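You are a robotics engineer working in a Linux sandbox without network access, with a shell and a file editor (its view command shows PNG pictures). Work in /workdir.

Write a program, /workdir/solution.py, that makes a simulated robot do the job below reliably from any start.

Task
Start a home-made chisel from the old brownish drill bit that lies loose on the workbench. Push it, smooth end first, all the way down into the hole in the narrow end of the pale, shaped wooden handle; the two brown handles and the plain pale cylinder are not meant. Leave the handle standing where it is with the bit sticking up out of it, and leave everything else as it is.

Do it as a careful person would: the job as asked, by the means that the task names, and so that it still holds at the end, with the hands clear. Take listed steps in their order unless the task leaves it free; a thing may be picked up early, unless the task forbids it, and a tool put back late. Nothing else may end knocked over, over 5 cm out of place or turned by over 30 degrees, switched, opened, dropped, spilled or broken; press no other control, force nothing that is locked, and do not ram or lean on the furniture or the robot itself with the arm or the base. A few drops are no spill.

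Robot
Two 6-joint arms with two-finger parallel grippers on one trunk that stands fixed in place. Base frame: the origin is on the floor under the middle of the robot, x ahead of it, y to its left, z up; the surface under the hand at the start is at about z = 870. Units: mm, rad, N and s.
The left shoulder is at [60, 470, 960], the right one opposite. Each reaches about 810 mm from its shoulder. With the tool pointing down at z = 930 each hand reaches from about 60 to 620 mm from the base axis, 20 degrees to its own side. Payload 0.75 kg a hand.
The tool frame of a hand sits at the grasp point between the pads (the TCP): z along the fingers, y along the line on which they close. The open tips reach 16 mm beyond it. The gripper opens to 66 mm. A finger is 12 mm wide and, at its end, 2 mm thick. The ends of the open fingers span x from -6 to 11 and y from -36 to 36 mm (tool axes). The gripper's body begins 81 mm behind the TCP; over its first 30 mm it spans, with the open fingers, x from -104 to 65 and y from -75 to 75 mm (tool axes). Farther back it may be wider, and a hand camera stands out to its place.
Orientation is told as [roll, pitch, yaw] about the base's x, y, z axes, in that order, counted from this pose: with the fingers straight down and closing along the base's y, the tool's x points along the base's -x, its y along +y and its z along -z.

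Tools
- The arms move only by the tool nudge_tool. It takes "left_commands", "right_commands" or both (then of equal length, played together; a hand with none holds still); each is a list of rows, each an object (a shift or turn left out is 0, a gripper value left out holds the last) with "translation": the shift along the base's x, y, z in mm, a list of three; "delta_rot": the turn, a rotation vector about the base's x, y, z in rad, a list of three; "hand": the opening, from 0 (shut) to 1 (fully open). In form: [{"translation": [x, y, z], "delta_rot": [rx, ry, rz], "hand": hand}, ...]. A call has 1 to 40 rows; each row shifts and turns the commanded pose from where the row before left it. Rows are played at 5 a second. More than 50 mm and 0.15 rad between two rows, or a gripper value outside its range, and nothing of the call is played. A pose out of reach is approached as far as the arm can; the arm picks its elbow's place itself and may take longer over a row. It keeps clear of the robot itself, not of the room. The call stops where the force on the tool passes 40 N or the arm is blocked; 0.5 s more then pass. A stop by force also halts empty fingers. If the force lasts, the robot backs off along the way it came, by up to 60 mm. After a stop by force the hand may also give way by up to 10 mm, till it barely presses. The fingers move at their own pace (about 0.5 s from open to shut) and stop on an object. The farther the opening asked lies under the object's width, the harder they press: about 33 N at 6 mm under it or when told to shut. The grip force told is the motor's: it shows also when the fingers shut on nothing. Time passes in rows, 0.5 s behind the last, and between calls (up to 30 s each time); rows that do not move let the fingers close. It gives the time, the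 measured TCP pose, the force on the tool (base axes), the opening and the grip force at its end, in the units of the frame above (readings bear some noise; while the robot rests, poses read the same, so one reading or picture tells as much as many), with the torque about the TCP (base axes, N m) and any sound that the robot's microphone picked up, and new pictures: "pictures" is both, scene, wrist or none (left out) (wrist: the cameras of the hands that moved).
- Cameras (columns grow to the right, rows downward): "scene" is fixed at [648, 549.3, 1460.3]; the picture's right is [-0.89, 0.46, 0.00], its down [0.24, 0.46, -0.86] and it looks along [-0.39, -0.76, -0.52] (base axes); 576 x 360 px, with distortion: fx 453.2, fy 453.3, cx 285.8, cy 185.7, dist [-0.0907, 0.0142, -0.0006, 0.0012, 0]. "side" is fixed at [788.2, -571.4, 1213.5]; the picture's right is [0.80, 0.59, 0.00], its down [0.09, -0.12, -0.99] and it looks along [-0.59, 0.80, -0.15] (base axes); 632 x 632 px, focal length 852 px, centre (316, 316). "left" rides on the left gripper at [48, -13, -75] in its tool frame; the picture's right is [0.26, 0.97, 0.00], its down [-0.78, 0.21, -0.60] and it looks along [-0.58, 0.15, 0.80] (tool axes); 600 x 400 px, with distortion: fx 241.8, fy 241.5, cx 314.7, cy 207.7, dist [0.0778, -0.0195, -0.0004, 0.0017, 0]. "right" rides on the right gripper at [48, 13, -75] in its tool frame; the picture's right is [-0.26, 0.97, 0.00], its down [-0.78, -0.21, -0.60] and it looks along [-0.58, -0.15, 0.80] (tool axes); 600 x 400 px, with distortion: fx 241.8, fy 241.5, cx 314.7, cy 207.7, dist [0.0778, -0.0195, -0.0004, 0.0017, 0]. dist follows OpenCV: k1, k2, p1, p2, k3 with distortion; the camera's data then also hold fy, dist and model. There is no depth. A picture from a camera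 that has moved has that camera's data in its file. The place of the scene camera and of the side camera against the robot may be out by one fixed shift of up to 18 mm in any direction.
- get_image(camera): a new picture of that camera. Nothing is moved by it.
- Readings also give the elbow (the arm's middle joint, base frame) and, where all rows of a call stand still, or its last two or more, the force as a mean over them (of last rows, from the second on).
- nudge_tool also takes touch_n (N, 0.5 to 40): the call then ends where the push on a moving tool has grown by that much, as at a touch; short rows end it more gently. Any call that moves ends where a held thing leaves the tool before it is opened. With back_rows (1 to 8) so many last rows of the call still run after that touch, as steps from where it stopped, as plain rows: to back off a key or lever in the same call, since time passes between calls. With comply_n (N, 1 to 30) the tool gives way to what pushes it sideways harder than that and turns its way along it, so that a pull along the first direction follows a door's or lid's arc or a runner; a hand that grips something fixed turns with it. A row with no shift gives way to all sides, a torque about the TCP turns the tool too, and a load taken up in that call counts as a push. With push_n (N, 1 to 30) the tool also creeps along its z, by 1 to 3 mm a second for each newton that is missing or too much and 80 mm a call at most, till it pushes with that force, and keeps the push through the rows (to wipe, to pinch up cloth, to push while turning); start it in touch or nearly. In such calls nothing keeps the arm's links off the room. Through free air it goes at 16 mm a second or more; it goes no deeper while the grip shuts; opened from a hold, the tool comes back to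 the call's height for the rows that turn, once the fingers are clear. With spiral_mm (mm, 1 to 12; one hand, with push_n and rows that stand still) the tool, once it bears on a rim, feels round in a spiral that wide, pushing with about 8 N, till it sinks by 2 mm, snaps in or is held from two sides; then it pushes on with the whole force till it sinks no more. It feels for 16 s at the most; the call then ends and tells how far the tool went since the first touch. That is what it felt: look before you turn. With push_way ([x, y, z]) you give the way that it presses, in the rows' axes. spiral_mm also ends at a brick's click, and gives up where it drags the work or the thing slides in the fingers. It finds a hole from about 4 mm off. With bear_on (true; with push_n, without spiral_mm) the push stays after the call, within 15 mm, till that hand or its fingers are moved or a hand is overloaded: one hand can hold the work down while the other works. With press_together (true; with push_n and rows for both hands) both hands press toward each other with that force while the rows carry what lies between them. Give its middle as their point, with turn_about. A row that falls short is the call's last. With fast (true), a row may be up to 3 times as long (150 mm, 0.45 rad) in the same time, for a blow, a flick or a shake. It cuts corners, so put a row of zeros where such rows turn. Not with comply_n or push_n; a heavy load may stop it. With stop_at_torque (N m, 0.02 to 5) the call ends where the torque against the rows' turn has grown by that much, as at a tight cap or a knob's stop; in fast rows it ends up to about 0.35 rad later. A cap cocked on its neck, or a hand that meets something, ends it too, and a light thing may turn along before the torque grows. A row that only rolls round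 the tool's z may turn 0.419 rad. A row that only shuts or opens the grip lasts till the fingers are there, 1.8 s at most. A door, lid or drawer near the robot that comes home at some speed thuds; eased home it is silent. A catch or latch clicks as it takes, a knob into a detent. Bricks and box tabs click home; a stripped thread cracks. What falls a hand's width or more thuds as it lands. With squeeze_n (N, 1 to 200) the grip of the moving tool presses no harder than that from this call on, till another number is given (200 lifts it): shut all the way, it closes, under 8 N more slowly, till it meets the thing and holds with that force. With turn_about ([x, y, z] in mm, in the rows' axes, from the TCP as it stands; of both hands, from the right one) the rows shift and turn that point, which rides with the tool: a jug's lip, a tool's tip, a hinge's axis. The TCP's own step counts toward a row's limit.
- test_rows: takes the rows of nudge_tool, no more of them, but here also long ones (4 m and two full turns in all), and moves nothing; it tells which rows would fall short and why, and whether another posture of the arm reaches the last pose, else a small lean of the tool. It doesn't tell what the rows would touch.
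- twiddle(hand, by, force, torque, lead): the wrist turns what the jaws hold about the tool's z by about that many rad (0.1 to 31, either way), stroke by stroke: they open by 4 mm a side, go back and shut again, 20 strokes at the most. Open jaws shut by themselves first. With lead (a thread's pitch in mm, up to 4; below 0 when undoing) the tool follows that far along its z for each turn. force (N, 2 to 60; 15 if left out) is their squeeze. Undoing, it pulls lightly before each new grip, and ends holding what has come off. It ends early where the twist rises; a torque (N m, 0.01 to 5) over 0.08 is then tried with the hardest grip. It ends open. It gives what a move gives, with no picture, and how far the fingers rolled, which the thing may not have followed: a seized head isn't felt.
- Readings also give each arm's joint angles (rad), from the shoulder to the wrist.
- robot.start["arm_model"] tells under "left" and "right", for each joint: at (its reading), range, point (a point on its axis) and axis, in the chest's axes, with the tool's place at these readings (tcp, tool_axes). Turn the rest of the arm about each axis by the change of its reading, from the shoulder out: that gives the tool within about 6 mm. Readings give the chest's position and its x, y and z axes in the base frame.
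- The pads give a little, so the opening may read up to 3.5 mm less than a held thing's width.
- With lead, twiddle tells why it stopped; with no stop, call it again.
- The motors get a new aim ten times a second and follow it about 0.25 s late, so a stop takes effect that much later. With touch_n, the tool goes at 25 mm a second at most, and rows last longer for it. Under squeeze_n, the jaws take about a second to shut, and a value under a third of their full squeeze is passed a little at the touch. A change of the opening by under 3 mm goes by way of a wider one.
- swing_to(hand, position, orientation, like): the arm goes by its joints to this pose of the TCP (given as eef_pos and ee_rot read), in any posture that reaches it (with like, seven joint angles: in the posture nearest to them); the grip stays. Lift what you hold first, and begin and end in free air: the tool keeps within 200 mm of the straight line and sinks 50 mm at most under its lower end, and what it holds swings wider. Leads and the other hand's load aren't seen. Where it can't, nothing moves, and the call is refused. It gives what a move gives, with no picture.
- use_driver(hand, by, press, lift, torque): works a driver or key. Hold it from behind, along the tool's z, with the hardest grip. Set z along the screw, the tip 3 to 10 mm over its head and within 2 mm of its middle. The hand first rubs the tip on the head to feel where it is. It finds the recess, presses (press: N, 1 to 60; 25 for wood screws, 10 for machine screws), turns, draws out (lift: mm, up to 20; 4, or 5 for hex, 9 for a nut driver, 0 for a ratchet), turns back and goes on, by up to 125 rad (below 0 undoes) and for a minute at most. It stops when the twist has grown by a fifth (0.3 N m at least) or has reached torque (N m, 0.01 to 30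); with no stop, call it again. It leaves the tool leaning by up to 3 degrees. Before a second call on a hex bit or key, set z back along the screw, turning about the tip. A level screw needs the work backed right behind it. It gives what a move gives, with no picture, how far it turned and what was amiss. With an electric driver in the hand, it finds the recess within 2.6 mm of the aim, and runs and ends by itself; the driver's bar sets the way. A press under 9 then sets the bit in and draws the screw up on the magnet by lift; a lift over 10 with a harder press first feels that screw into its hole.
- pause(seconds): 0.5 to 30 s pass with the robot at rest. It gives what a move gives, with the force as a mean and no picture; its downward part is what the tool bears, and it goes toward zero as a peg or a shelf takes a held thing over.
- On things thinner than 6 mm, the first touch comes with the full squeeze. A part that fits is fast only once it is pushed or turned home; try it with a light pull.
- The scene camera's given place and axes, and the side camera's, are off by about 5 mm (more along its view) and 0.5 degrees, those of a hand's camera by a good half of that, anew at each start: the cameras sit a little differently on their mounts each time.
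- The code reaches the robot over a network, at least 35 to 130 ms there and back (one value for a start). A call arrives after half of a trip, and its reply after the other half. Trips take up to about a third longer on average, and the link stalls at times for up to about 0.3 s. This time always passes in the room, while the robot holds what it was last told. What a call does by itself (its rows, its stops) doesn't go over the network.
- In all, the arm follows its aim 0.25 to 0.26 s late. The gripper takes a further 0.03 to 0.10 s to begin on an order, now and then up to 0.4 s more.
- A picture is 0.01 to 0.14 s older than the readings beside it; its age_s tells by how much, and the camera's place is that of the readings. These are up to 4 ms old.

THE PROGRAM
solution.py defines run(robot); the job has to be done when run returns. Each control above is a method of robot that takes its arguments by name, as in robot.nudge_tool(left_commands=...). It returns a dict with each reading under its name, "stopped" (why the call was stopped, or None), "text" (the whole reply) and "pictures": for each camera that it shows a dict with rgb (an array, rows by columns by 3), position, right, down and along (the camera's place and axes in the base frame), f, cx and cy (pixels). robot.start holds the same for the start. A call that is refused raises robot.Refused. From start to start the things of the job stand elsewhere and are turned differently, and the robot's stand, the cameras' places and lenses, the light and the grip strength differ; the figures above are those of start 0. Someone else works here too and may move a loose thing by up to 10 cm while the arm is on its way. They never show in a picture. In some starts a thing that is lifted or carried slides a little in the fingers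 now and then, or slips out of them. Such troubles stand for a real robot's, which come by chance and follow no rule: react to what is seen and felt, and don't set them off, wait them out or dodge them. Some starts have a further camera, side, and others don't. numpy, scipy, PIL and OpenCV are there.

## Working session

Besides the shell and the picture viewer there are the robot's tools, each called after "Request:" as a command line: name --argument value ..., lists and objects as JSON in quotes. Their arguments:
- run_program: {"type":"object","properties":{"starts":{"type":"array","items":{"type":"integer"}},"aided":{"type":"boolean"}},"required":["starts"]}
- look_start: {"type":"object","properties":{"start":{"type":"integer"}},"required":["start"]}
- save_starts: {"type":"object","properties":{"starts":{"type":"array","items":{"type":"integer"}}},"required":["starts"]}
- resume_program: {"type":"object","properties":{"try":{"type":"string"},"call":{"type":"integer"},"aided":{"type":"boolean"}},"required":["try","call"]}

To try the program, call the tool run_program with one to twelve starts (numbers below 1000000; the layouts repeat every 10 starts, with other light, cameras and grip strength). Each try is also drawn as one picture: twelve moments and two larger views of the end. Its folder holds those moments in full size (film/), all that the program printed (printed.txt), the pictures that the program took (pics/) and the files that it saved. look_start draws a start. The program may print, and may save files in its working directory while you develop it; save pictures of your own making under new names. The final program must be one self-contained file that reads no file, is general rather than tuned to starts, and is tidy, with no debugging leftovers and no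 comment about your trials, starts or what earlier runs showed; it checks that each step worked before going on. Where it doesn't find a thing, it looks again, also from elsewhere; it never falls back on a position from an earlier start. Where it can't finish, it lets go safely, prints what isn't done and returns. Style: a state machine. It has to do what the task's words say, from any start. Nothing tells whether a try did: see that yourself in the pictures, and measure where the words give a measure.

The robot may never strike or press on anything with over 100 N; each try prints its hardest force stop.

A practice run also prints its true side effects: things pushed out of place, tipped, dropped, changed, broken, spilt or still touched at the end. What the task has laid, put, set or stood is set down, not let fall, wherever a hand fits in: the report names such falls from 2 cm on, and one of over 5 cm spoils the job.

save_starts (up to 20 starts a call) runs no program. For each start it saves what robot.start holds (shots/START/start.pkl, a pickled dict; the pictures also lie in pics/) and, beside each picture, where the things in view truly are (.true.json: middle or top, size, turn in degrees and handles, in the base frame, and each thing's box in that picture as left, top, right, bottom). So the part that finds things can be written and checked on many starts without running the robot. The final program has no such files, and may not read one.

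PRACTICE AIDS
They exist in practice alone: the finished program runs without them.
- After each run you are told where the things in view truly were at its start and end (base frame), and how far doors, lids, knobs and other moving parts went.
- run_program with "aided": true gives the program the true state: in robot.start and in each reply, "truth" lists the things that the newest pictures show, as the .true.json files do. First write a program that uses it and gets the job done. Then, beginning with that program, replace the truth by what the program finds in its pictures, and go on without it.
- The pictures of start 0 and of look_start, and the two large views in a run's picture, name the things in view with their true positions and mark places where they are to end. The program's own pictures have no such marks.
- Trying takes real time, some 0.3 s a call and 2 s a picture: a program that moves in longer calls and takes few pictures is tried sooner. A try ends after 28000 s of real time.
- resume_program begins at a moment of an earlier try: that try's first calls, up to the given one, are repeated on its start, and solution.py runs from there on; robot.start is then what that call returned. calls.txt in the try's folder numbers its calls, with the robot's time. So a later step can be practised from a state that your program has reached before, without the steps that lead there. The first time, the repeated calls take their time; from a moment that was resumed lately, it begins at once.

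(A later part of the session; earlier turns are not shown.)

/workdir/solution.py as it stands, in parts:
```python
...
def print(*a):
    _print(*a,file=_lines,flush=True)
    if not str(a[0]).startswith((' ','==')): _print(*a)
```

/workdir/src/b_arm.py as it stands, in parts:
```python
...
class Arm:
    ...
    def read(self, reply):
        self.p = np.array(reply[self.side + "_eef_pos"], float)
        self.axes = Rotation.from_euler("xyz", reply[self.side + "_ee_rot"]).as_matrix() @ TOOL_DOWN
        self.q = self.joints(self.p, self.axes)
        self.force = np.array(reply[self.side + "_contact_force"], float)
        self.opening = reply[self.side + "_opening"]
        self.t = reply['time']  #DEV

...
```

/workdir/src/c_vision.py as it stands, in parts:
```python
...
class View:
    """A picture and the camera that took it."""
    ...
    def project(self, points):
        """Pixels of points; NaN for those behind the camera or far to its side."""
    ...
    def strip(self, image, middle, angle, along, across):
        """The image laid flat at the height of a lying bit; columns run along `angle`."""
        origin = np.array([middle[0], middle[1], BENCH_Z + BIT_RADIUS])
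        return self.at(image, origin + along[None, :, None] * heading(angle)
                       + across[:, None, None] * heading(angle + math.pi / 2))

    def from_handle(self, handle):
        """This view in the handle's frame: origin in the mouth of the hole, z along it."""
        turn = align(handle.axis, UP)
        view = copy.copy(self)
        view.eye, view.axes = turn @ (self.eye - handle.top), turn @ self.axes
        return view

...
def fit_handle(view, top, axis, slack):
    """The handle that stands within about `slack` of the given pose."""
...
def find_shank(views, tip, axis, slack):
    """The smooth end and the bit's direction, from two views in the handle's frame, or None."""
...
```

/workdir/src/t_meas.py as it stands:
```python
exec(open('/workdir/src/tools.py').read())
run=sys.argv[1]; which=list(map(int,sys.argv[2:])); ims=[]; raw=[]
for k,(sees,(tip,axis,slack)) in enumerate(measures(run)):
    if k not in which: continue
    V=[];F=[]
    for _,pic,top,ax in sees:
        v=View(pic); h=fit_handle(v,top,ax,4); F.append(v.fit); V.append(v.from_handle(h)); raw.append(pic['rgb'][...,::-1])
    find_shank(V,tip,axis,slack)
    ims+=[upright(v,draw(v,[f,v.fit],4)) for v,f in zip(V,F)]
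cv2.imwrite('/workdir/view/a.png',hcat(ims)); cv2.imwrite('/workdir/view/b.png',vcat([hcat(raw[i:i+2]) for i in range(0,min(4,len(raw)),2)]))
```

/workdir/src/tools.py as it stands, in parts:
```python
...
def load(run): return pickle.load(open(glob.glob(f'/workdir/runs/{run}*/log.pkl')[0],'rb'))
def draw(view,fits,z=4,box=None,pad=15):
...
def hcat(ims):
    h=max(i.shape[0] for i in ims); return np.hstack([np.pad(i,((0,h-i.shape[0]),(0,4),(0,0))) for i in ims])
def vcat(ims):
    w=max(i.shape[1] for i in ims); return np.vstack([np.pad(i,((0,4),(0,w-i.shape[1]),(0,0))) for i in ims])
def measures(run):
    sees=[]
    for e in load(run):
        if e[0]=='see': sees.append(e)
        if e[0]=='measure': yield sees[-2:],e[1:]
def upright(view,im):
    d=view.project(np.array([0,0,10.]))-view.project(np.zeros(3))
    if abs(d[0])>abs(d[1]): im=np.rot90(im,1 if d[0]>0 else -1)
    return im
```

Request:
run_program --starts '[7,4,6,9,2]' --aided true

```text
start 7: the program ran to its end; ended at 172 s after 80 calls; force stops 0; side effects: none; picture: runs/015_start7/film.png
truly, at the start (base frame, mm): old drill bit middle [360.0, 6.0, 874.0], turned 24.0 degrees; ash chisel handle bore top [605.0, -50.0, 970.0], turned -90.0 degrees; cherry chisel handle middle [610.0, -130.0, 940.0], turned -90.0 degrees; walnut chisel handle middle [610.0, 30.0, 940.0], turned -90.0 degrees; ash chisel handle middle [605.0, -50.0, 940.0], turned -90.0 degrees; brass ferrule middle [595.0, 120.0, 877.0], turned -90.0 degrees; copper ferrule middle [590.0, 170.0, 877.0], turned -90.0 degrees; boring jig thumbscrew middle [631.0, -310.0, 1004.0], turned to 0.0 degrees (shut 0.0, open 900.0); thick drill bit middle [615.0, 288.0, 939.0], turned 124.0 degrees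; right eye shield middle [720.0, 115.0, 1099.0], turned to -0.0 degrees (shut 0.0, open 70.0)
truly, at the end (base frame, mm): old drill bit middle [340.0, -5.0, 874.0], turned 20.0 degrees; ash chisel handle bore top [605.0, -50.0, 970.0], turned -90.0 degrees; boring jig thumbscrew middle [631.0, -310.0, 1004.0], turned to 0.0 degrees (shut 0.0, open 900.0); medium drill bit middle [615.0, 330.0, 936.0], turned 93.0 degrees; thick drill bit middle [615.0, 288.0, 939.0], turned 124.0 degrees; glue dish middle [600.0, 470.0, 881.0], turned -90.0 degrees; drill bit block middle [615.0, 330.0, 888.0], turned -90.0 degrees; left eye shield middle [720.0, 385.0, 1099.0], turned to -0.0 degrees (shut 0.0, open 70.0); boring jig shoe middle [686.0, -310.0, 1004.0], slid to 0.0 (shut 0.0, open 5.0); sanding block middle [610.0, -510.0, 885.0], turned 0.0 degrees; drill press chuck middle [710.0, -310.0, 1293.0], turned to 0.0 degrees (shut 0.0, open 360.0); drill press switch middle [656.0, -310.0, 1418.0], turned to -15.0 degrees (shut -15.0, open 15.0)
truly, parts that move: boring jig thumbscrew turns from 0 (shut) to 900 (open) degrees: 0 at the start, 0 to 0 on the way, 0 at the end; right eye shield turns from 0 (shut) to 70 (open) degrees: -0 at the start, -0 to -0 on the way, -0 at the end; left eye shield turns from 0 (shut) to 70 (open) degrees: -0 at the start, -0 to -0 on the way, -0 at the end; boring jig shoe slides from 0 (shut) to 5 (open) mm: 0 at the start, 0 to 0 on the way, 0 at the end; drill press chuck turns from 0 (shut) to 360 (open) degrees: 0 at the start, 0 to 0 on the way, 0 at the end; drill press switch turns from -15 (shut) to 15 (open) degrees: -15 at the start, -15 to -15 on the way, -15 at the end
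pick: the bit has left the fingers
withdraw: stopped in row 1 (right hand): the held thing left the tool; the commanded pose is now the measured one
Not done: the bit is not in the handle.

start 4: the program ran to its end; ended at 179 s after 121 calls; force stops 0; side effects: none; picture: runs/015_start4/film.png
truly, at the start (base frame, mm): old drill bit middle [359.0, 91.0, 874.0], turned 118.0 degrees; ash chisel handle bore top [555.0, 0.0, 970.0], turned -90.0 degrees; cherry chisel handle middle [560.0, -80.0, 940.0], turned -90.0 degrees; ash chisel handle middle [555.0, 0.0, 940.0], turned -90.0 degrees; walnut chisel handle middle [560.0, 80.0, 940.0], turned -90.0 degrees; boring jig thumbscrew middle [581.0, -260.0, 1004.0], turned to 0.0 degrees (shut 0.0, open 900.0); brass ferrule middle [545.0, 170.0, 877.0], turned -90.0 degrees; copper ferrule middle [540.0, 220.0, 877.0], turned -90.0 degrees; right eye shield middle [670.0, 165.0, 1099.0], turned to -0.0 degrees (shut 0.0, open 70.0); thick drill bit middle [565.0, 338.0, 939.0], turned 124.0 degrees; boring jig shoe middle [637.0, -260.0, 1004.0], slid to 0.0 (shut 0.0, open 5.0); medium drill bit middle [565.0, 380.0, 936.0], turned 93.0 degrees
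truly, at the end (base frame, mm): old drill bit middle [557.0, 3.0, 1025.0], turned 69.0 degrees; ash chisel handle bore top [556.0, 2.0, 970.0], turned -90.0 degrees; boring jig thumbscrew middle [581.0, -260.0, 1004.0], turned to 0.0 degrees (shut 0.0, open 900.0); boring jig shoe middle [637.0, -260.0, 1004.0], slid to 0.0 (shut 0.0, open 5.0); cherry chisel handle middle [560.0, -80.0, 940.0], turned -90.0 degrees; drill press chuck middle [660.0, -260.0, 1293.0], turned to 0.0 degrees (shut 0.0, open 360.0); ash chisel handle middle [556.0, 2.0, 940.0], turned -90.0 degrees; walnut chisel handle middle [560.0, 80.0, 940.0], turned -90.0 degrees; spare handle blank middle [670.0, 0.0, 940.0], turned -90.0 degrees; lid middle [810.0, -95.0, 1080.0], turned -90.0 degrees; right eye shield middle [670.0, 165.0, 1099.0], turned to -0.0 degrees (shut 0.0, open 70.0); foam wax pad middle [680.0, -85.0, 883.0]; brass ferrule middle [545.0, 170.0, 877.0], turned -90.0 degrees; drill press feed lever middle [710.0, -168.0, 1410.0], turned to -0.0 degrees (shut 0.0, open 130.0); copper ferrule middle [540.0, 220.0, 877.0], turned -90.0 degrees; water bottle middle [810.0, -95.0, 976.0], turned -90.0 degrees
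truly, parts that move: boring jig thumbscrew turns from 0 (shut) to 900 (open) degrees: 0 at the start, 0 to 0 on the way, 0 at the end; right eye shield turns from 0 (shut) to 70 (open) degrees: -0 at the start, -0 to -0 on the way, -0 at the end; boring jig shoe slides from 0 (shut) to 5 (open) mm: 0 at the start, 0 to 0 on the way, 0 at the end; drill press chuck turns from 0 (shut) to 360 (open) degrees: 0 at the start, 0 to 0 on the way, 0 at the end; grinder switch turns from -15 (shut) to 15 (open) degrees: -15 at the start, -15 to -15 on the way, -15 at the end; grinding wheels turns from 0 (shut) to 360 (open) degrees: 0 at the start, 0 to 0 on the way, 0 at the end; drill press feed lever turns from 0 (shut) to 130 (open) degrees: -0 at the start, -0 to -0 on the way, -0 at the end
Done: the bit is seated in the pale handle.

start 6: the program ran to its end; ended at 234 s after 167 calls; force stops 0; side effects: none; picture: runs/015_start6/film.png
truly, at the start (base frame, mm): old drill bit middle [501.0, -57.0, 874.0], turned 102.0 degrees; ash chisel handle bore top [605.0, -50.0, 970.0], turned -90.0 degrees; cherry chisel handle middle [610.0, -130.0, 940.0], turned -90.0 degrees; boring jig thumbscrew middle [631.0, -310.0, 1004.0], turned to 0.0 degrees (shut 0.0, open 900.0); walnut chisel handle middle [610.0, 30.0, 940.0], turned -90.0 degrees; ash chisel handle middle [605.0, -50.0, 940.0], turned -90.0 degrees; brass ferrule middle [595.0, 120.0, 877.0], turned -90.0 degrees; copper ferrule middle [590.0, 170.0, 877.0], turned -90.0 degrees; boring jig shoe middle [686.0, -310.0, 1004.0], slid to 0.0 (shut 0.0, open 5.0); right eye shield middle [720.0, 115.0, 1099.0], turned to -0.0 degrees (shut 0.0, open 70.0); thick drill bit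 middle [615.0, 288.0, 939.0], turned 124.0 degrees
truly, at the end (base frame, mm): old drill bit middle [604.0, -49.0, 1025.0], turned 61.0 degrees; ash chisel handle bore top [605.0, -50.0, 970.0], turned -90.0 degrees; right eye shield middle [720.0, 115.0, 1099.0], turned to -0.0 degrees (shut 0.0, open 70.0); cherry chisel handle middle [610.0, -130.0, 940.0], turned -90.0 degrees; walnut chisel handle middle [610.0, 30.0, 940.0], turned -90.0 degrees; ash chisel handle middle [605.0, -50.0, 940.0], turned -90.0 degrees; brass ferrule middle [595.0, 120.0, 877.0], turned -90.0 degrees; copper ferrule middle [590.0, 170.0, 877.0], turned -90.0 degrees; boring jig thumbscrew middle [631.0, -310.0, 1004.0], turned to 0.0 degrees (shut 0.0, open 900.0); thick drill bit middle [615.0, 288.0, 939.0], turned 124.0 degrees; spare handle blank middle [720.0, -50.0, 940.0], turned -90.0 degrees; medium drill bit middle [615.0, 330.0, 936.0], turned 93.0 degrees; boring jig shoe middle [686.0, -310.0, 1004.0], slid to 0.0 (shut 0.0, open 5.0); grinding wheels middle [810.0, 250.0, 1020.0], turned to 0.0 degrees (shut 0.0, open 360.0); grinder switch middle [726.0, 250.0, 908.0], turned to -15.0 degrees (shut -15.0, open 15.0); left eye shield middle [720.0, 385.0, 1099.0], turned to -0.0 degrees (shut 0.0, open 70.0)
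truly, parts that move: boring jig thumbscrew turns from 0 (shut) to 900 (open) degrees: 0 at the start, 0 to 0 on the way, 0 at the end; boring jig shoe slides from 0 (shut) to 5 (open) mm: 0 at the start, 0 to 0 on the way, 0 at the end; right eye shield turns from 0 (shut) to 70 (open) degrees: -0 at the start, -0 to -0 on the way, -0 at the end; left eye shield turns from 0 (shut) to 70 (open) degrees: -0 at the start, -0 to -0 on the way, -0 at the end; drill press chuck turns from 0 (shut) to 360 (open) degrees: 0 at the start, 0 to 0 on the way, 0 at the end; grinder switch turns from -15 (shut) to 15 (open) degrees: -15 at the start, -15 to -15 on the way, -15 at the end; grinding wheels turns from 0 (shut) to 360 (open) degrees: 0 at the start, 0 to 0 on the way, 0 at the end; drill press feed lever turns from 0 (shut) to 130 (open) degrees: -0 at the start, -0 to -0 on the way, -0 at the end
Done: the bit is seated in the pale handle.

start 9: the program ran to its end; ended at 193 s after 112 calls; force stops 0; side effects: none; picture: runs/015_start9/film.png
truly, at the start (base frame, mm): old drill bit middle [471.0, 142.0, 874.0], turned 141.0 degrees; ash chisel handle bore top [555.0, 0.0, 970.0], turned -90.0 degrees; walnut chisel handle middle [560.0, 80.0, 940.0], turned -90.0 degrees; sanding block middle [560.0, -460.0, 885.0], turned 0.0 degrees; boring jig thumbscrew middle [581.0, -260.0, 1004.0], turned to 0.0 degrees (shut 0.0, open 900.0); ash chisel handle middle [555.0, 0.0, 940.0], turned -90.0 degrees; brass ferrule middle [545.0, 170.0, 877.0], turned -90.0 degrees; copper ferrule middle [540.0, 220.0, 877.0], turned -90.0 degrees; right eye shield middle [670.0, 165.0, 1099.0], turned to -0.0 degrees (shut 0.0, open 70.0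); cherry chisel handle middle [560.0, -80.0, 940.0], turned -90.0 degrees; thick drill bit middle [565.0, 338.0, 939.0], turned 124.0 degrees; boring jig shoe middle [637.0, -260.0, 1004.0], slid to 0.0 (shut 0.0, open 5.0); drill press chuck middle [660.0, -260.0, 1293.0], turned to 0.0 degrees (shut 0.0, open 360.0); medium drill bit middle [565.0, 380.0, 936.0], turned 93.0 degrees
truly, at the end (base frame, mm): old drill bit middle [555.0, 0.0, 1025.0], turned 5.0 degrees; ash chisel handle bore top [555.0, 0.0, 970.0], turned -90.0 degrees; boring jig thumbscrew middle [581.0, -260.0, 1004.0], turned to 0.0 degrees (shut 0.0, open 900.0); cherry chisel handle middle [560.0, -80.0, 940.0], turned -90.0 degrees; boring jig shoe middle [637.0, -260.0, 1004.0], slid to 0.0 (shut 0.0, open 5.0); walnut chisel handle middle [560.0, 80.0, 940.0], turned -90.0 degrees; ash chisel handle middle [555.0, 0.0, 940.0], turned -90.0 degrees; drill press chuck middle [660.0, -260.0, 1293.0], turned to 0.0 degrees (shut 0.0, open 360.0); right eye shield middle [670.0, 165.0, 1099.0], turned to -0.0 degrees (shut 0.0, open 70.0); spare handle blank middle [670.0, 0.0, 940.0], turned -90.0 degrees; brass ferrule middle [545.0, 170.0, 877.0], turned -90.0 degrees; foam wax pad middle [680.0, -85.0, 883.0]; copper ferrule middle [540.0, 220.0, 877.0], turned -90.0 degrees; drill press switch middle [606.0, -260.0, 1418.0], turned to -15.0 degrees (shut -15.0, open 15.0); lid middle [810.0, -95.0, 1080.0], turned -90.0 degrees; drill press quill middle [660.0, -260.0, 1398.0], slid to -0.0 (shut 0.0, open 86.0)
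truly, parts that move: boring jig thumbscrew turns from 0 (shut) to 900 (open) degrees: 0 at the start, 0 to 0 on the way, 0 at the end; right eye shield turns from 0 (shut) to 70 (open) degrees: -0 at the start, -0 to -0 on the way, -0 at the end; boring jig shoe slides from 0 (shut) to 5 (open) mm: 0 at the start, 0 to 0 on the way, 0 at the end; drill press chuck turns from 0 (shut) to 360 (open) degrees: 0 at the start, 0 to 0 on the way, 0 at the end; drill press switch turns from -15 (shut) to 15 (open) degrees: -15 at the start, -15 to -15 on the way, -15 at the end; grinder switch turns from -15 (shut) to 15 (open) degrees: -15 at the start, -15 to -15 on the way, -15 at the end; left eye shield turns from 0 (shut) to 70 (open) degrees: -0 at the start, -0 to -0 on the way, -0 at the end; grinding wheels turns from 0 (shut) to 360 (open) degrees: 0 at the start, 0 to 0 on the way, 0 at the end
Done: the bit is seated in the pale handle.

start 2: the program ran to its end; ended at 309 s after 200 calls; force stops 0; side effects: none; picture: runs/015_start2/film.png
truly, at the start (base frame, mm): old drill bit middle [312.0, -44.0, 874.0], turned -21.0 degrees; ash chisel handle bore top [505.0, -50.0, 970.0], turned -90.0 degrees; cherry chisel handle middle [510.0, -130.0, 940.0], turned -90.0 degrees; boring jig thumbscrew middle [531.0, -310.0, 1004.0], turned to 0.0 degrees (shut 0.0, open 900.0); ash chisel handle middle [505.0, -50.0, 940.0], turned -90.0 degrees; walnut chisel handle middle [510.0, 30.0, 940.0], turned -90.0 degrees; boring jig shoe middle [586.0, -310.0, 1004.0], slid to 0.0 (shut 0.0, open 5.0); right eye shield middle [621.0, 115.0, 1099.0], turned to -0.0 degrees (shut 0.0, open 70.0); brass ferrule middle [495.0, 120.0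, 877.0], turned -90.0 degrees; copper ferrule middle [490.0, 170.0, 877.0], turned -90.0 degrees; drill press chuck middle [610.0, -310.0, 1293.0], turned to 0.0 degrees (shut 0.0, open 360.0); thick drill bit middle [515.0, 288.0, 939.0], turned 124.0 degrees; medium drill bit middle [515.0, 330.0, 936.0], turned 93.0 degrees; spare handle blank middle [620.0, -50.0, 940.0], turned -90.0 degrees; drill press quill middle [610.0, -310.0, 1398.0], slid to -0.0 (shut 0.0, open 86.0); drill bit block middle [515.0, 330.0, 888.0], turned -90.0 degrees
truly, at the end (base frame, mm): old drill bit middle [505.0, -50.0, 1025.0], turned 135.0 degrees; ash chisel handle bore top [505.0, -50.0, 970.0], turned -90.0 degrees; right eye shield middle [621.0, 115.0, 1099.0], turned to -0.0 degrees (shut 0.0, open 70.0); walnut chisel handle middle [510.0, 30.0, 940.0], turned -90.0 degrees; cherry chisel handle middle [510.0, -130.0, 940.0], turned -90.0 degrees; ash chisel handle middle [505.0, -50.0, 940.0], turned -90.0 degrees; brass ferrule middle [495.0, 120.0, 877.0], turned -90.0 degrees; copper ferrule middle [490.0, 170.0, 877.0], turned -90.0 degrees; boring jig thumbscrew middle [531.0, -310.0, 1004.0], turned to 0.0 degrees (shut 0.0, open 900.0); spare handle blank middle [620.0, -50.0, 940.0], turned -90.0 degrees; thick drill bit middle [515.0, 288.0, 939.0], turned 124.0 degrees; boring jig shoe middle [586.0, -310.0, 1004.0], slid to 0.0 (shut 0.0, open 5.0); medium drill bit middle [515.0, 330.0, 936.0], turned 93.0 degrees; grinder switch middle [626.0, 250.0, 908.0], turned to -15.0 degrees (shut -15.0, open 15.0); grinding wheels middle [710.0, 250.0, 1020.0], turned to 0.0 degrees (shut 0.0, open 360.0); left eye shield middle [621.0, 385.0, 1099.0], turned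 to -0.0 degrees (shut 0.0, open 70.0)
truly, parts that move: boring jig thumbscrew turns from 0 (shut) to 900 (open) degrees: 0 at the start, 0 to 0 on the way, 0 at the end; boring jig shoe slides from 0 (shut) to 5 (open) mm: 0 at the start, 0 to 0 on the way, 0 at the end; right eye shield turns from 0 (shut) to 70 (open) degrees: -0 at the start, -0 to -0 on the way, -0 at the end; drill press chuck turns from 0 (shut) to 360 (open) degrees: 0 at the start, 0 to 0 on the way, 0 at the end; drill press quill slides from 0 (shut) to 86 (open) mm: -0 at the start, -0 to -0 on the way, -0 at the end; left eye shield turns from 0 (shut) to 70 (open) degrees: -0 at the start, -0 to -0 on the way, -0 at the end; grinder switch turns from -15 (shut) to 15 (open) degrees: -15 at the start, -15 to -15 on the way, -15 at the end; grinding wheels turns from 0 (shut) to 360 (open) degrees: 0 at the start, 0 to 0 on the way, 0 at the end
Done: the bit is seated in the pale handle.
```

```bash
cd /workdir; cat > src/t_sum.py <<'E'
import sys,glob,re
for d in sorted(glob.glob(f'/workdir/runs/{sys.argv[1]}*')):
    o=[]
    for l in open(d+'/trace.txt'):
        if l.startswith('=='): m=re.match(r'== (\w+) t=(\d+)',l); o.append(m[1]+(f'@{m[2]}' if m[1] in('carry','release') else ''))
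        elif l.startswith('   grasp'): o.append('<'+' '.join(l.split()[1:])+'>')
        elif l.startswith('   depth'): o.append(f'<d{float(l.split()[1]):.0f}>')
        elif l.startswith('   gripped'): o.append(f'<g{l.split()[1]}>')
        elif l.startswith('    stands'): o.append(f'<{l.split()[1]}>')
        elif l.startswith('    shank'): o.append('m')
        elif l.startswith('   STOP'): o.append('STOP')
        elif not l.startswith(' '): o.append('"'+l.strip()[:60]+'"')
    print(d.split('/')[-1],' '.join(o[2:]))
E
python3 src/t_sum.py 015; grep -v "^    bar\|^    handle" runs/015_start7/trace.txt | cut -c1-190 | sed -n 9,50p
```

```text
015_start2 <0.0 right 0 0 0 20> approach <-2.0 right 0 0 0 20> descend approach <0.1 right -7 0 0 20> approach <-1.9 right -7 0 0 20> descend pick <g6.5> carry@62 spot hover m m unseen spot hover m m unseen put_back approach <-1.9 right -7 0 0 20> descend pick <g6.4> carry@198 spot hover m m unseen spot hover m align m m m enter seat <d42> release@295 check <0.42> "Done: the bit is seated in the pale handle."
015_start4 <0.7 left -7 0.12 0 20> approach <-0.8 left -7 0.12 0 20> descend pick <g6.3> carry@43 spot hover m m align m m m unseen spot hover m m align m m m enter seat <d43> release@167 check <0.53> "Done: the bit is seated in the pale handle."
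015_start6 <3.0 right 8 -0.22 0 20> approach <0.8 right 8 -0.22 0 20> descend pick <g6.5> carry@47 spot hover m m unseen spot hover m m unseen put_back approach <0.6 right 8 -0.22 0 20> descend pick <g6.7> carry@155 spot hover m align m m m enter seat <d45> release@220 check <0.48> "Done: the bit is seated in the pale handle."
015_start7 <0.2 right 0 0 0 20> approach <-1.7 right 0 0 0 20> descend pick <g6.1> "pick: the bit has left the fingers" withdraw STOP "withdraw: stopped in row 1 (right hand): the held thing left" withdraw survey <-1.9 right 0 0 0 20> approach withdraw survey <0.3 right 8 0 0 20> approach withdraw survey <0.3 right -7 0 0 20> approach <-1.5 right -7 0 0 20> descend approach withdraw survey <0.4 right 0 0 0 32> approach withdraw survey <0.4 right 0 0 0 8> approach withdraw survey <0.5 right -7 0 0 32> approach withdraw survey <0.6 right 0 0.12 0 20> approach "Not done: the bit is not in the handle."
015_start9 <2.1 left -15 0.12 -0.15 20> approach <0.1 left -15 0.12 -0.15 20> descend pick <g6.1> carry@101 spot hover m align m m m enter seat <d43> release@180 check <0.67> "Done: the bit is seated in the pale handle."
   grasp -1.7 right 0 0 0 20
== descend t=16.9 cpu=15 [old 360 6 874 y24 t0] [ash 605 -50 940 y-90 t0]
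   right t=23.7 travel [314.  -21.9 961.6] err [-1.8  0.4  1.8] q [61. 43. 51.  0. 84. 36.] lag [ 4.  2. 22. -2. -3. -2.] F [-10.4 -19.2  -4.4]
   seen (array([352.7,  -3.9, 874. ]), 25, np.float64(111.5), np.float32(9.5))
   right t=25.5 travel [329.1 -14.8 917. ] err [1.3 1.7 0.7] q [59. 49. 48. -0. 82. 35.] lag [ 2. 13.  7. -0.  2.  5.] F [-12.8 -21.6  -3.8]
   seen (array([355.9,  -3.3, 874. ]), 24, np.float64(112.5), np.float32(10.3))
== pick t=25.5 cpu=16 [old 360 6 874 y24 t0] [ash 605 -50 940 y-90 t0]
     press -13.8 [1.3 0.6 0. ] F [-13.4 -21.8  -3.7] lag [ 1.  5. 18. -1. -8. -2.]
     press -13.1 [1.1 0.6 0. ] F [-4.8 -8.4  1.2] lag [ 1.  8.  5. -4.  1. -1.]
     press -10.0 [1.1 0.3 0. ] F [5.  7.  5.6] lag [ 1. 11. -1. -7.  3. -0.]
     press -7.7 [-1.1  0.9  0. ] F [2.8 7.5 5.5] lag [-0. 12. -5.  2.  6. -0.]
     press -5.6 [0.7 0.3 0. ] F [3.3 5.1 6.4] lag [-1.  8. -5.  1.  3.  1.]
     press -0.5 [ 0.  -0.5  0. ] F [-3.4 -5.4  2.3] lag [-1. 11. -3.  0.  2.  3.]
     press -0.2 [ 0.  -0.2  0. ] F [ 7.4 10.6 13. ] lag [-0.  9. -9. -2. 11. -1.]
     press -0.1 [ 0.  -0.2  0. ] F [ 8.4 13.4 14.5] lag [ 0. -0. -2. -4.  6. -5.]
     press -0.2 [ 0.  -0.5  0. ] F [ -7.6 -14.5   5.3] lag [ -1. -10.   4.  -2.   3.  -7.]
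     press -0.1 [ 0.  -0.3  0. ] F [-0.1 -1.2 14.7] lag [ -2. -18.   9.   0.   1.  -6.]
     press -0.1 [ 0.  -0.2  0. ] F [-12.6 -21.2  11.3] lag [ -3. -25.  13.   3.  -0.  -5.]
   gripped 6.1 [-1.7 -1.6  0.3] [old 361 3 874 y24 t7] [ash 605 -50 940 y-90 t0]
pick: the bit has left the fingers
== withdraw t=41.9 cpu=16 [old 340 -5 874 y20 t18] [ash 605 -50 940 y-90 t0]
   STOP right stopped in row 1 (right hand): the held thing left the tool; the commanded pose is now the measured one [324.  -19.8 948.3] [ 6.2 11.2  5.8] [ 1.   0.8  0.9 -0.   1.4  0.6]
withdraw: stopped in row 1 (right hand): the held thing left the tool; the commanded pose is now the measured one
== withdraw t=42.7 cpu=16 [old 340 -5 874 y20 t18] [ash 605 -50 940 y-90 t0]
   right t=45.8 travel [ 322.8  -21.8 1120. ] err [-11.6 -21.    6.4] q [ 60.  46.  14.   0. 116.  36.] lag [-2.  7.  5.  3. -6.  2.] F [ -7.2 -11.8 -11.2]
   right t=50.6 travel [ 300. -400. 1150.] err [-4.1 -0.5 17.4] q [ 16.  -8.  78.   0. 108.  16.] lag [ -2.  20. -42.  10.  19.   1.] F [10.3  4.3 10.6]
== survey t=50.6 cpu=16 [old 340 -5 874 y20 t18] [ash 605 -50 940 y-90 t0]
   stock (array([333.2, -21.5, 874. ]), 22) mouths [array([ 602.9,  -76.3, 1010. ])] posts [[723.0, -62.0], [600.0, -56.0], [609.0, 8.0], [582.0, -130.0]]
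   grasp -1.9 right 0 0 0 20
== approach t=50.6 cpu=21 [old 340 -5 874 y20 t18] [ash 605 -50 940 y-90 t0]
   right t=59.6 travel [ 274.5  -55.9 1053.5] err [ 2.1  0.2 12.6] q [63. 28. 55. -1. 89. 41.] lag [-2. -3. -7. -2.  9. -1.] F [ -7.4 -17.7  -8.5]
== withdraw t=59.6 cpu=24 [old 340 -5 874 y20 t18] [ash 605 -50 940 y-90 t0]
   right t=64.9 travel [ 271.7  -63.2 1135.5] err [ 0.3 -1.5 12.2] q [ 63.  30.  37.  -1. 105.  41.] lag [ -2.   5. -20.  -1.  12.   3.] F [-10.  -20.8 -16.9]
   right t=69.5 travel [ 300. -400. 1150.] err [-3.9  0.6 14.8] q [ 16.  -8.  79.   1. 107.  16.] lag [ -3.  22. -34.   8.   6.   1.] F [10.2  3.5  8.8]
== survey t=69.5 cpu=25 [old 340 -5 874 y20 t18] [ash 605 -50 940 y-90 t0]
   stock (array([333.2, -21.4, 874. ]), 22) mouths [array([ 602.9,  -77. , 1010. ])] posts [[723.0, -62.0], [600.0, -56.0], [609.0, 8.0], [582.0, -130.0]]
   grasp 0.3 right 8 0 0 20
== approach t=69.5 cpu=29 [old 340 -5 874 y20 t18] [ash 605 -50 940 y-90 t0]
   right t=79.0 travel [ 259.6  -50.5 1050.5] err [ 0.2  1.1 12.6] q [67. 27. 57. -6. 88. 46.] lag [ 2. -7.  0. -1.  2.  1.] F [ -4.6 -11.6  -4.6]
== withdraw t=79.0 cpu=33 [old 340 -5 874 y20 t18] [ash 605 -50 940 y-90 t0]
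   right t=84.7 travel [ 249.4  -54.9 1132.1] err [ 1.4 -0.9 13. ] q [ 68.  29.  39.  -7. 103.  45.] lag [ -3.   4. -20.  -4.   8.  -1.] F [ -7.3 -20.3 -16.7]
   right t=89.2 travel [ 300. -400. 1150.] err [-4.8  0.3 15.1] q [ 16.  -9.  79.   1. 107.  16.] lag [ -4.  16. -30.   9.   3.   1.] F [10.3  3.9  9.2]
```

```bash
cd /workdir; python3 - <<'E'
import pickle,numpy as np
np.set_printoptions(precision=1,suppress=True)
L=pickle.load(open('runs/015_start7/log.pkl','rb'))
for i,e in enumerate(L):
    if e[0]=='nudge_tool' and 33<e[2]['time']<47:
        r=e[2]; b=[t for t in r['truth'] if t['name']=='old drill bit']
        print(r['time'],r['stopped'],r['right_eef_pos'],r['right_opening'],r['right_finger_force'],r['right_contact_force'],b and (b[0]['centre'],b[0].get('tilt')),[ (k,v) for k,v in r.items() if 'sound' in k or 'hear' in k])
E
ls runs/015_start7/pics | grep png | tr '\n' ' '; grep -A9 "t=59.6 travel" runs/015_start7/trace.txt | cut -c1-160
python3 - <<'E'
import cv2,numpy as np,glob
f=sorted(glob.glob('/workdir/runs/015_start7/pics/*_right.png'))[3:7]; print(f)
a=[cv2.imread(x) for x in f]
cv2.imwrite('/workdir/view/a.png',np.vstack([np.hstack(a[:2]),np.hstack(a[2:])]))
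E
```

```text
33.1 None [337.7, -11.7, 887.1] 23.9 0.2 [8.4, 13.4, 14.5] ([360.0, 6.0, 874.0], 0) []
33.9 None [337.7, -12.0, 887.2] 24.3 0.1 [-7.6, -14.5, 5.3] ([360.0, 6.0, 874.0], 0) []
34.7 None [337.7, -11.8, 887.1] 24.4 0.0 [-0.1, -1.2, 14.7] ([360.0, 6.0, 874.0], 0) []
35.5 None [337.7, -11.7, 887.1] 24.1 0.2 [-12.6, -21.2, 11.3] ([360.0, 6.0, 874.0], 0) []
36.2 None [337.7, -11.9, 887.2] 24.4 0.2 [-9.4, -18.2, 7.7] ([360.0, 6.0, 874.0], 0) []
37.0 None [337.7, -12.0, 887.2] 24.7 0.0 [-9.4, -17.7, 5.7] ([360.0, 6.0, 874.0], 0) []
37.7 None [337.8, -12.0, 887.3] 24.8 0.2 [-8.8, -16.4, 2.0] ([360.0, 6.0, 874.0], 0) []
38.5 None [337.3, -13.0, 887.6] 24.9 0.4 [-11.3, -18.6, -0.8] ([360.0, 6.0, 874.0], 0) []
40.1 None [336.0, -13.1, 887.3] 6.1 26.1 [-11.0, -17.8, -0.7] ([361.0, 3.0, 874.0], 7) []
41.9 None [323.9, -20.0, 946.1] 0.0 19.8 [13.4, 22.0, 2.1] ([340.0, -5.0, 874.0], 18) []
42.7 stopped in row 1 (right hand): the held thing left the tool; the commanded pose is now the measured one [324.0, -19.8, 948.3] 0.0 20.5 [6.2, 11.2, 5.8] ([340.0, -5.0, 874.0], 18) []
45.8 None [311.2, -42.8, 1126.4] 0.0 20.4 [-7.2, -11.8, -11.2] ([340.0, -5.0, 874.0], 18) []
000_left.png 000_right.png 000_scene.png 000_side.png 006_right.png 007_scene.png 009_right.png 012_right.png 038_scene.png 039_side.png 042_right.png 043_scene.png 047_scene.png 048_side.png 051_right.png 052_scene.png 056_scene.png 057_side.png 060_right.png 061_scene.png 063_right.png 066_right.png 067_scene.png 071_scene.png 072_side.png 075_right.png 076_scene.png 080_scene.png 081_side.png 084_right.png 085_scene.png 088_scene.png 089_side.png 092_right.png 093_scene.png 096_scene.png 097_side.png    right t=59.6 travel [ 274.5  -55.9 1053.5] err [ 2.1  0.2 12.6] q [63. 28. 55. -1. 89. 41.] lag [-2. -3. -7.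 -2.  9. -1.] F [ -7.4 -17.7  -8.5]
    bar [332.4 -13.8 874. ] 21 len 98.0 w 8.5 own -0.74 0.21 rough 0.183 0.024 ground -0.03 around 0.12 [0.83, -0.02]
    bar [ 475.9 -172.8  874. ] 149 len 61.0 w 15.0 own -0.80 -0.04 rough 0.015 0.071 ground -1.64 around 0.22 [0.82, 0.07]
    bar [741.7 253.8 874. ] 32 len 68.0 w 12.5 own -0.64 0.29 rough 0.031 0.011 ground -0.84 around 0.16 [0.26, 0.18]
    bar [750.  -65.1 874. ] 1 len 194.5 w 9.5 own -0.30 0.17 rough 0.006 0.002 ground -0.13 around 0.11 []
    bar [332.4 -13.8 874. ] 21 len 98.0 w 8.5 own -0.75 0.21 rough 0.183 0.024 ground -0.03 around 0.11 [0.84, -0.02]
    bar [332.5 -13.7 874. ] 21 len 98.0 w 8.5 own -0.74 0.21 rough 0.183 0.024 ground -0.03 around 0.12 [0.83, -0.02]
    handle [ 649.4  -56.4 1012.8] 0.79 outline 0.50 rim 0.92 hole 1.09 tint 0.13 bright -0.13
    handle [ 608.3 -134.2  999. ] 0.77 outline 0.93 rim 0.42 hole 0.91 tint 0.04 bright -0.50
    handle [600.8 -53.2 995.1] 0.73 outline 0.94 rim 1.00 hole 0.68 tint 0.14 bright -0.16
['/workdir/runs/015_start7/pics/012_right.png', '/workdir/runs/015_start7/pics/042_right.png', '/workdir/runs/015_start7/pics/051_right.png', '/workdir/runs/015_start7/pics/060_right.png']
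```

View /workdir/view/a.png

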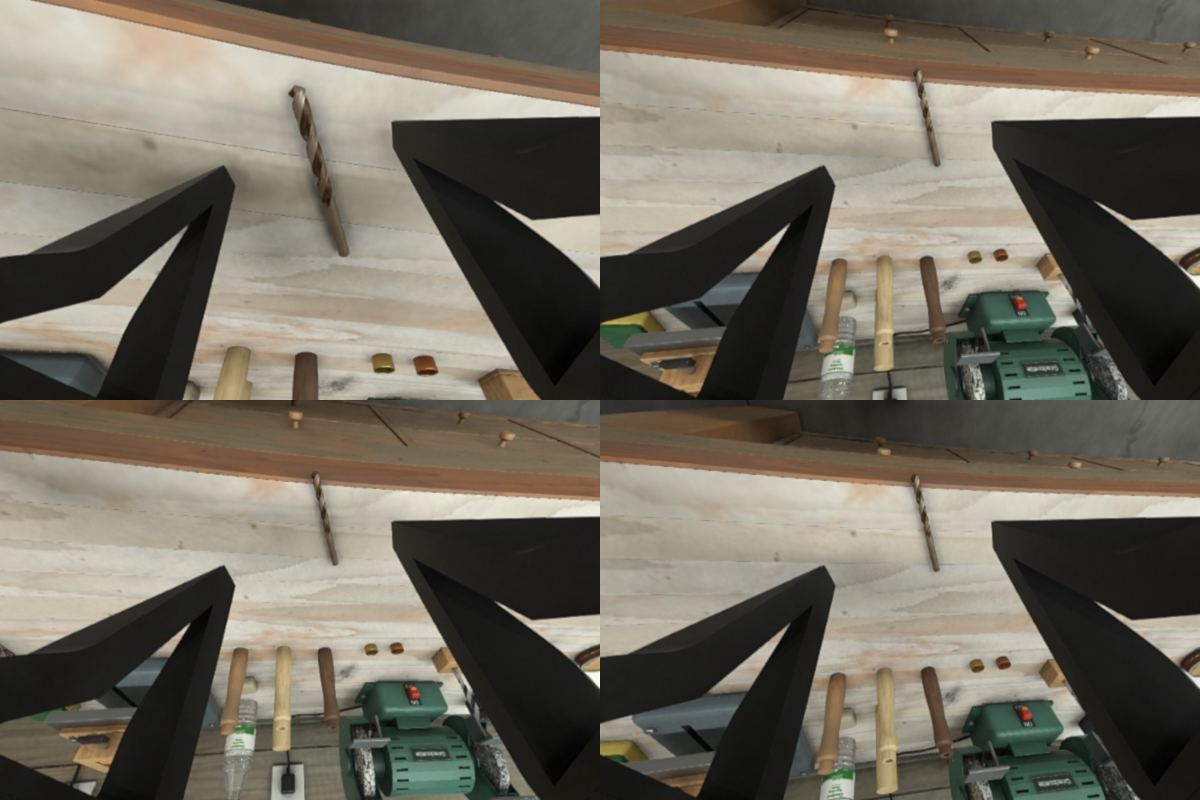

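```bash
cd /workdir; for s in 2 6 4; do echo --- $s; grep "^    shank\|^   stations\|^    mouth" runs/015_start$s/trace.txt | cut -c1-175; done; cd src; python3 t_meas.py 015_start2 0 >/dev/null; cp ../view/a.png /tmp/a1.png; cp ../view/b.png /tmp/b1.png;  python3 t_meas.py 015_start6 0 >/dev/null; python3 -c "
exec(open('tools.py').read())
cv2.imwrite('/workdir/view/b.png',vcat([cv2.imread('/tmp/b1.png'),cv2.imread('/workdir/view/b.png')]))"
```

```text
--- 2
   stations hold 28 ['az -48 [  0 -15 115] cost 3.2 sight -31', 'az -75 [-35.  22. 102.] cost 6.5 sight -90']
   stations hold 25 ['az -48 [  0 -15 115] cost 3.3 sight -31', 'az -70 [-45. -22. 127.] cost 3.2 sight -66']
    shank 1.30 prior [-0.5  1.2 47.2] rough [ 4.5 -3.8 43.2] fit [4.15, -3.41, 43.21] tilt [ 5.8 -9.9] ['1.00/0.48', '1.00/0.98']
    shank 1.30 prior [-0.5  1.2 47.2] rough [ 4.5 -3.8 43.2] fit [4.15, -3.41, 43.21] tilt [ 5.8 -9.9] ['1.00/0.48', '1.00/0.98']
   stations hold 25 ['az -53 [  0 -15 115] cost 3.1 sight -36', 'az -72 [-35. -22. 102.] cost 4.4 sight -68']
   stations hold 25 ['az -53 [  0 -15 115] cost 3.1 sight -36', 'az -70 [-45. -22. 127.] cost 4.3 sight -66']
    shank 1.47 prior [-1.1  0.9 42.7] rough [ 3.9 -5.1 38.7] fit [3.69, -4.53, 39.2] tilt [  6.6 -10.9] ['1.00/0.61', '1.00/0.98']
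    shank 1.47 prior [-1.1  0.9 42.7] rough [ 3.9 -5.1 38.7] fit [3.69, -4.53, 39.2] tilt [  6.6 -10.9] ['1.00/0.61', '1.00/0.98']
   stations hold 28 ['az -58 [  0 -15 115] cost 2.9 sight -41', 'az -75 [-35.  22. 102.] cost 7.0 sight -90']
   stations hold 28 ['az -42 [  0 -15 115] cost 4.1 sight -26', 'az -65 [-45. -22. 127.] cost 3.3 sight -61']
    shank 1.32 prior [-0.2  0.3 48.1] rough [-2.2 -5.7 47.1] fit [-2.28, -5.39, 47.97] tilt [0.2 6.5] ['0.67/0.35', '1.00/1.00']
    shank 1.32 prior [-0.2  0.3 48.1] rough [-2.2 -5.7 47.1] fit [-2.28, -5.39, 47.97] tilt [0.2 6.5] ['0.67/0.35', '1.00/1.00']
   stations hold 28 ['az -48 [  0 -15 115] cost 4.2 sight -31', 'az -65 [-45. -22. 127.] cost 4.3 sight -61']
   stations hold 25 ['az -58 [  0 -15 115] cost 2.9 sight -41', 'az -72 [-35. -22. 102.] cost 5.4 sight -68']
    shank 1.38 prior [-1.  -0.9 47.7] rough [ 3.  -9.9 44.7] fit [2.34, -9.55, 44.57] tilt [ 4.5 -2.1] ['1.00/1.00', '1.00/0.98']
    mouth [ 501.6  -41.8 1013.4] along [0.983, 0.058, 0.175] [old 513 -63 1111 y146 t87] [ash 505 -50 940 y-90 t0]
    shank 1.48 prior [-1.  -0.3 14.7] rough [ 0.5 -1.8 13.7] fit [0.0, -1.3, 14.26] tilt [ 0.2 -0.1] ['1.00/0.95', '0.89/1.00']
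    mouth [ 500.4  -40.3 1013.8] along [0.982, 0.065, 0.176] [old 506 -52 1081 y129 t90] [ash 505 -50 940 y-90 t0]
    shank 1.45 prior [ 0.  -0.4  2.7] rough [-1.5  0.1 -0.8] fit [-0.12, -0.44, -2.42] tilt [ 0.6 -0.7] ['1.00/0.90', '1.00/0.81']
    shank 1.46 prior [ 0.  -0.4  2.7] rough [-1.  -0.4 -1.3] fit [-0.13, -0.41, -2.41] tilt [ 0.6 -0.8] ['1.00/0.90', '1.00/0.81']
    mouth [ 499.7  -38.9 1013.8] along [0.98, 0.085, 0.177] [old 506 -51 1070 y136 t90] [ash 505 -50 940 y-90 t0]
--- 6
   stations hold 18 ['az -55 [  0 -15 115] cost 3.0 sight -38', 'az -55 [-45.  22. 127.] cost 3.4 sight -69']
   stations hold 18 ['az -55 [  0 -15 115] cost 9.1 sight -38', 'az -50 [-55.  22. 152.] cost 5.6 sight -62']
    shank 1.13 prior [ 0.7 -0.3 47.4] rough [ 6.7  7.7 46.4] fit [6.36, 8.04, 46.36] tilt [ 5.1 -5.9] ['0.56/0.37', '1.00/0.98']
    shank 1.13 prior [ 0.7 -0.3 47.4] rough [ 6.7  7.7 46.4] fit [6.36, 8.04, 46.36] tilt [ 5.1 -5.9] ['0.56/0.37', '1.00/0.98']
   stations hold 18 ['az -60 [  0 -15 115] cost 9.0 sight -43', 'az -50 [-55.  22. 152.] cost 6.6 sight -62']
   stations hold 18 ['az -60 [  0 -15 115] cost 9.0 sight -43', 'az -63 [-35.  22. 102.] cost 9.9 sight -78']
    shank 1.38 prior [ 1.  -1.3 42.7] rough [ 7.   6.7 41.7] fit [7.2, 6.77, 41.03] tilt [ 2.7 -4.3] ['0.89/0.40', '1.00/0.98']
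    shank 1.38 prior [ 1.  -1.3 42.7] rough [ 7.   6.7 41.7] fit [7.2, 6.77, 41.03] tilt [ 2.7 -4.3] ['0.89/0.40', '1.00/0.98']
   stations hold 18 ['az -65 [  0 -15 115] cost 2.9 sight -48', 'az -68 [-35.  22. 102.] cost 9.5 sight -83']
   stations hold 18 ['az -55 [  0 -15 115] cost 10.1 sight -38', 'az -53 [-55.  22. 152.] cost 7.9 sight -65']
    shank 1.16 prior [ 1.1 -0.5 48.4] rough [10.1  5.5 43.4] fit [9.91, 5.98, 44.03] tilt [ 1.8 -0.4] ['1.00/0.77', '1.00/1.00']
    mouth [ 606.5  -57.7 1014.4] along [0.994, 0.008, -0.113] [old 616 -44 1110 y-133 t90] [ash 605 -50 940 y-90 t0]
    shank 1.44 prior [-0.6 -0.1 14.9] rough [-0.1 -0.6 12.4] fit [-0.93, -0.58, 12.65] tilt [-1.1  1.5] ['1.00/0.98', '1.00/0.98']
    mouth [ 608.5  -59.1 1016.7] along [0.992, -0.022, -0.126] [old 603 -49 1079 y-58 t91] [ash 605 -50 940 y-90 t0]
    shank 1.33 prior [0.3 0.2 5.7] rough [-1.7  1.7  0.7] fit [-0.61, 0.89, -2.16] tilt [ 1.3 -1.3] ['1.00/0.92', '0.33/0.81']
    shank 1.42 prior [0.3 0.2 5.7] rough [ 1.3 -0.8 -3.3] fit [1.11, -0.5, -3.35] tilt [-1.6  1.1] ['1.00/0.94', '1.00/0.89']
    mouth [ 610.2  -60.3 1016.7] along [0.988, -0.051, -0.147] [old 605 -50 1072 y136 t89] [ash 605 -50 940 y-90 t0]
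--- 4
   stations hold -20 ['az 68 [  0  15 115] cost 5.7 sight 50', 'az 70 [-35. -22. 102.] cost 8.8 sight 86']
   stations hold -7 ['az 65 [  0  15 115] cost 3.0 sight 48', 'az 60 [-55. -22. 152.] cost 3.6 sight 72']
    shank 1.68 prior [ 2.1 -0.4 43.9] rough [10.1 28.6 37.9] fit [9.88, 28.16, 38.1] tilt [1.9 6.2] ['1.00/0.68', '0.89/0.77']
    shank 1.68 prior [ 2.1 -0.4 43.9] rough [10.1 28.6 37.9] fit [9.88, 28.16, 38.1] tilt [1.9 6.2] ['1.00/0.68', '0.89/0.77']
    mouth [ 535.3  -23.  1016.3] along [0.985, -0.102, 0.137] [old 563 26 1105 y-13 t92] [ash 555 0 940 y-90 t0]
    shank 1.52 prior [ 0.9 -0.  11.4] rough [ 2.9  1.  10.4] fit [2.6, 1.3, 10.67] tilt [-3.  -6.7] ['0.56/1.00', '0.89/0.76']
    mouth [ 537.7  -15.2 1017.7] along [0.995, 0.022, 0.1] [old 552 -7 1079 y56 t93] [ash 555 0 940 y-90 t0]
    shank 1.29 prior [-0.   1.3 -1. ] rough [ 1.  -1.7  3.5] fit [1.6, -2.21, 2.74] tilt [-0.2  0.4] ['0.11/0.84', '0.22/0.94']
    shank 1.29 prior [-0.   1.3 -1. ] rough [ 1.  -1.7  4. ] fit [1.37, -2.44, 3.75] tilt [0.2 0.8] ['0.11/0.76', '0.33/0.92']
   stations hold -25 ['az 50 [  0  15 115] cost 3.0 sight 33', 'az 63 [-45.   0. 127.] cost 3.2 sight 68']
   stations hold -5 ['az 70 [  0  15 115] cost 3.0 sight 53', 'az 68 [-45. -22. 127.] cost 3.5 sight 81']
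    shank 1.58 prior [ 0.4  0.3 43.7] rough [17.4 19.3 36.7] fit [17.52, 18.46, 36.48] tilt [-0.9  1.6] ['1.00/0.79', '1.00/1.00']
    shank 1.58 prior [ 0.4  0.3 43.7] rough [17.4 19.3 36.7] fit [17.52, 18.46, 36.48] tilt [-0.9  1.6] ['1.00/0.79', '1.00/1.00']
    mouth [ 541.   -17.1 1017.2] along [0.997, -0.003, 0.079] [old 571 16 1103 y-53 t91] [ash 555 0 940 y-90 t0]
    shank 1.65 prior [-0.9 -1.1 15. ] rough [-2.4 -5.1 16.5] fit [-2.19, -5.46, 16.23] tilt [0.8 2.6] ['0.89/1.00', '1.00/0.95']
    mouth [ 541.3  -16.1 1016.1] along [0.995, -0.049, 0.089] [old 554 -4 1081 y93 t90] [ash 555 0 940 y-90 t0]
    shank 1.68 prior [0.9 0.1 1.9] rough [-0.1  0.1 -1.1] fit [0.31, 0.34, -1.7] tilt [1.1 1.7] ['1.00/0.81', '1.00/0.85']
    shank 1.66 prior [0.9 0.1 1.9] rough [-0.1  0.1 -1.1] fit [0.47, 0.53, -1.81] tilt [0.7 1. ] ['1.00/0.90', '1.00/0.87']
    mouth [ 540.6  -17.5 1016.1] along [0.993, -0.061, 0.102] [old 556 -1 1068 y74 t91] [ash 555 0 940 y-90 t0]
```

View /workdir/view/b.png

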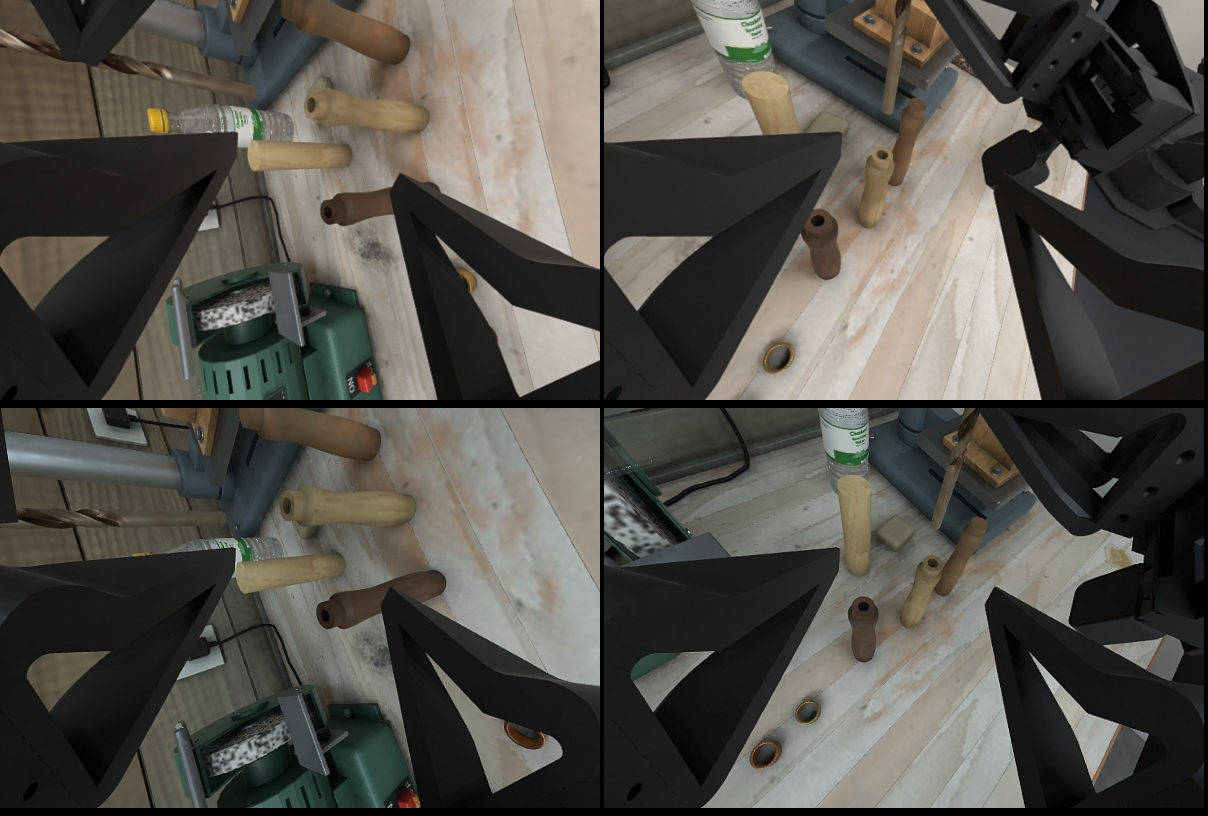

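```bash
cd /workdir/src; grep -h "^== unseen" ../runs/015_start2/trace.txt ../runs/015_start6/trace.txt | cut -c1-80; cat > t_zoom.py <<'E'
exec(open('/workdir/src/tools.py').read())
ims=[]
for arg in sys.argv[1:]:
    run,k=arg.split(':')
    sees,(tip,axis,slack)=list(measures(run))[int(k)]
    V=[]
    for _,pic,top,ax in sees:
        v=View(pic); V.append(v.from_handle(fit_handle(v,top,ax,4)))
    find_shank(V,tip,axis,slack)
    for v in V:
        uv=np.vstack([v.fit[0],v.project(np.array([[0,0,-10.]]))]); box=(np.maximum(np.nanmin(uv,0)-14,0),np.nanmax(uv,0)+14)
        ims.append(upright(v,draw(v,[v.fit],4,box)))
cv2.imwrite('/workdir/view/a.png',hcat(ims))
E
python3 t_zoom.py 015_start2:0 015_start2:2 015_start6:0 015_start6:1 >/dev/null
```

```text
== unseen t=91.0 cpu=25 [old 513 -58 1110 y128 t89] [ash 505 -50 940 y-90 t0]
== unseen t=111.2 cpu=29 [old 513 -60 1105 y132 t88] [ash 505 -50 940 y-90 t0]
== unseen t=230.4 cpu=40 [old 509 -61 1112 y147 t87] [ash 505 -50 940 y-90 t0]
== unseen t=70.7 cpu=20 [old 613 -43 1112 y-113 t90] [ash 605 -50 940 y-90 t0]
== unseen t=88.3 cpu=24 [old 613 -43 1106 y-106 t90] [ash 605 -50 940 y-90 t0]
```

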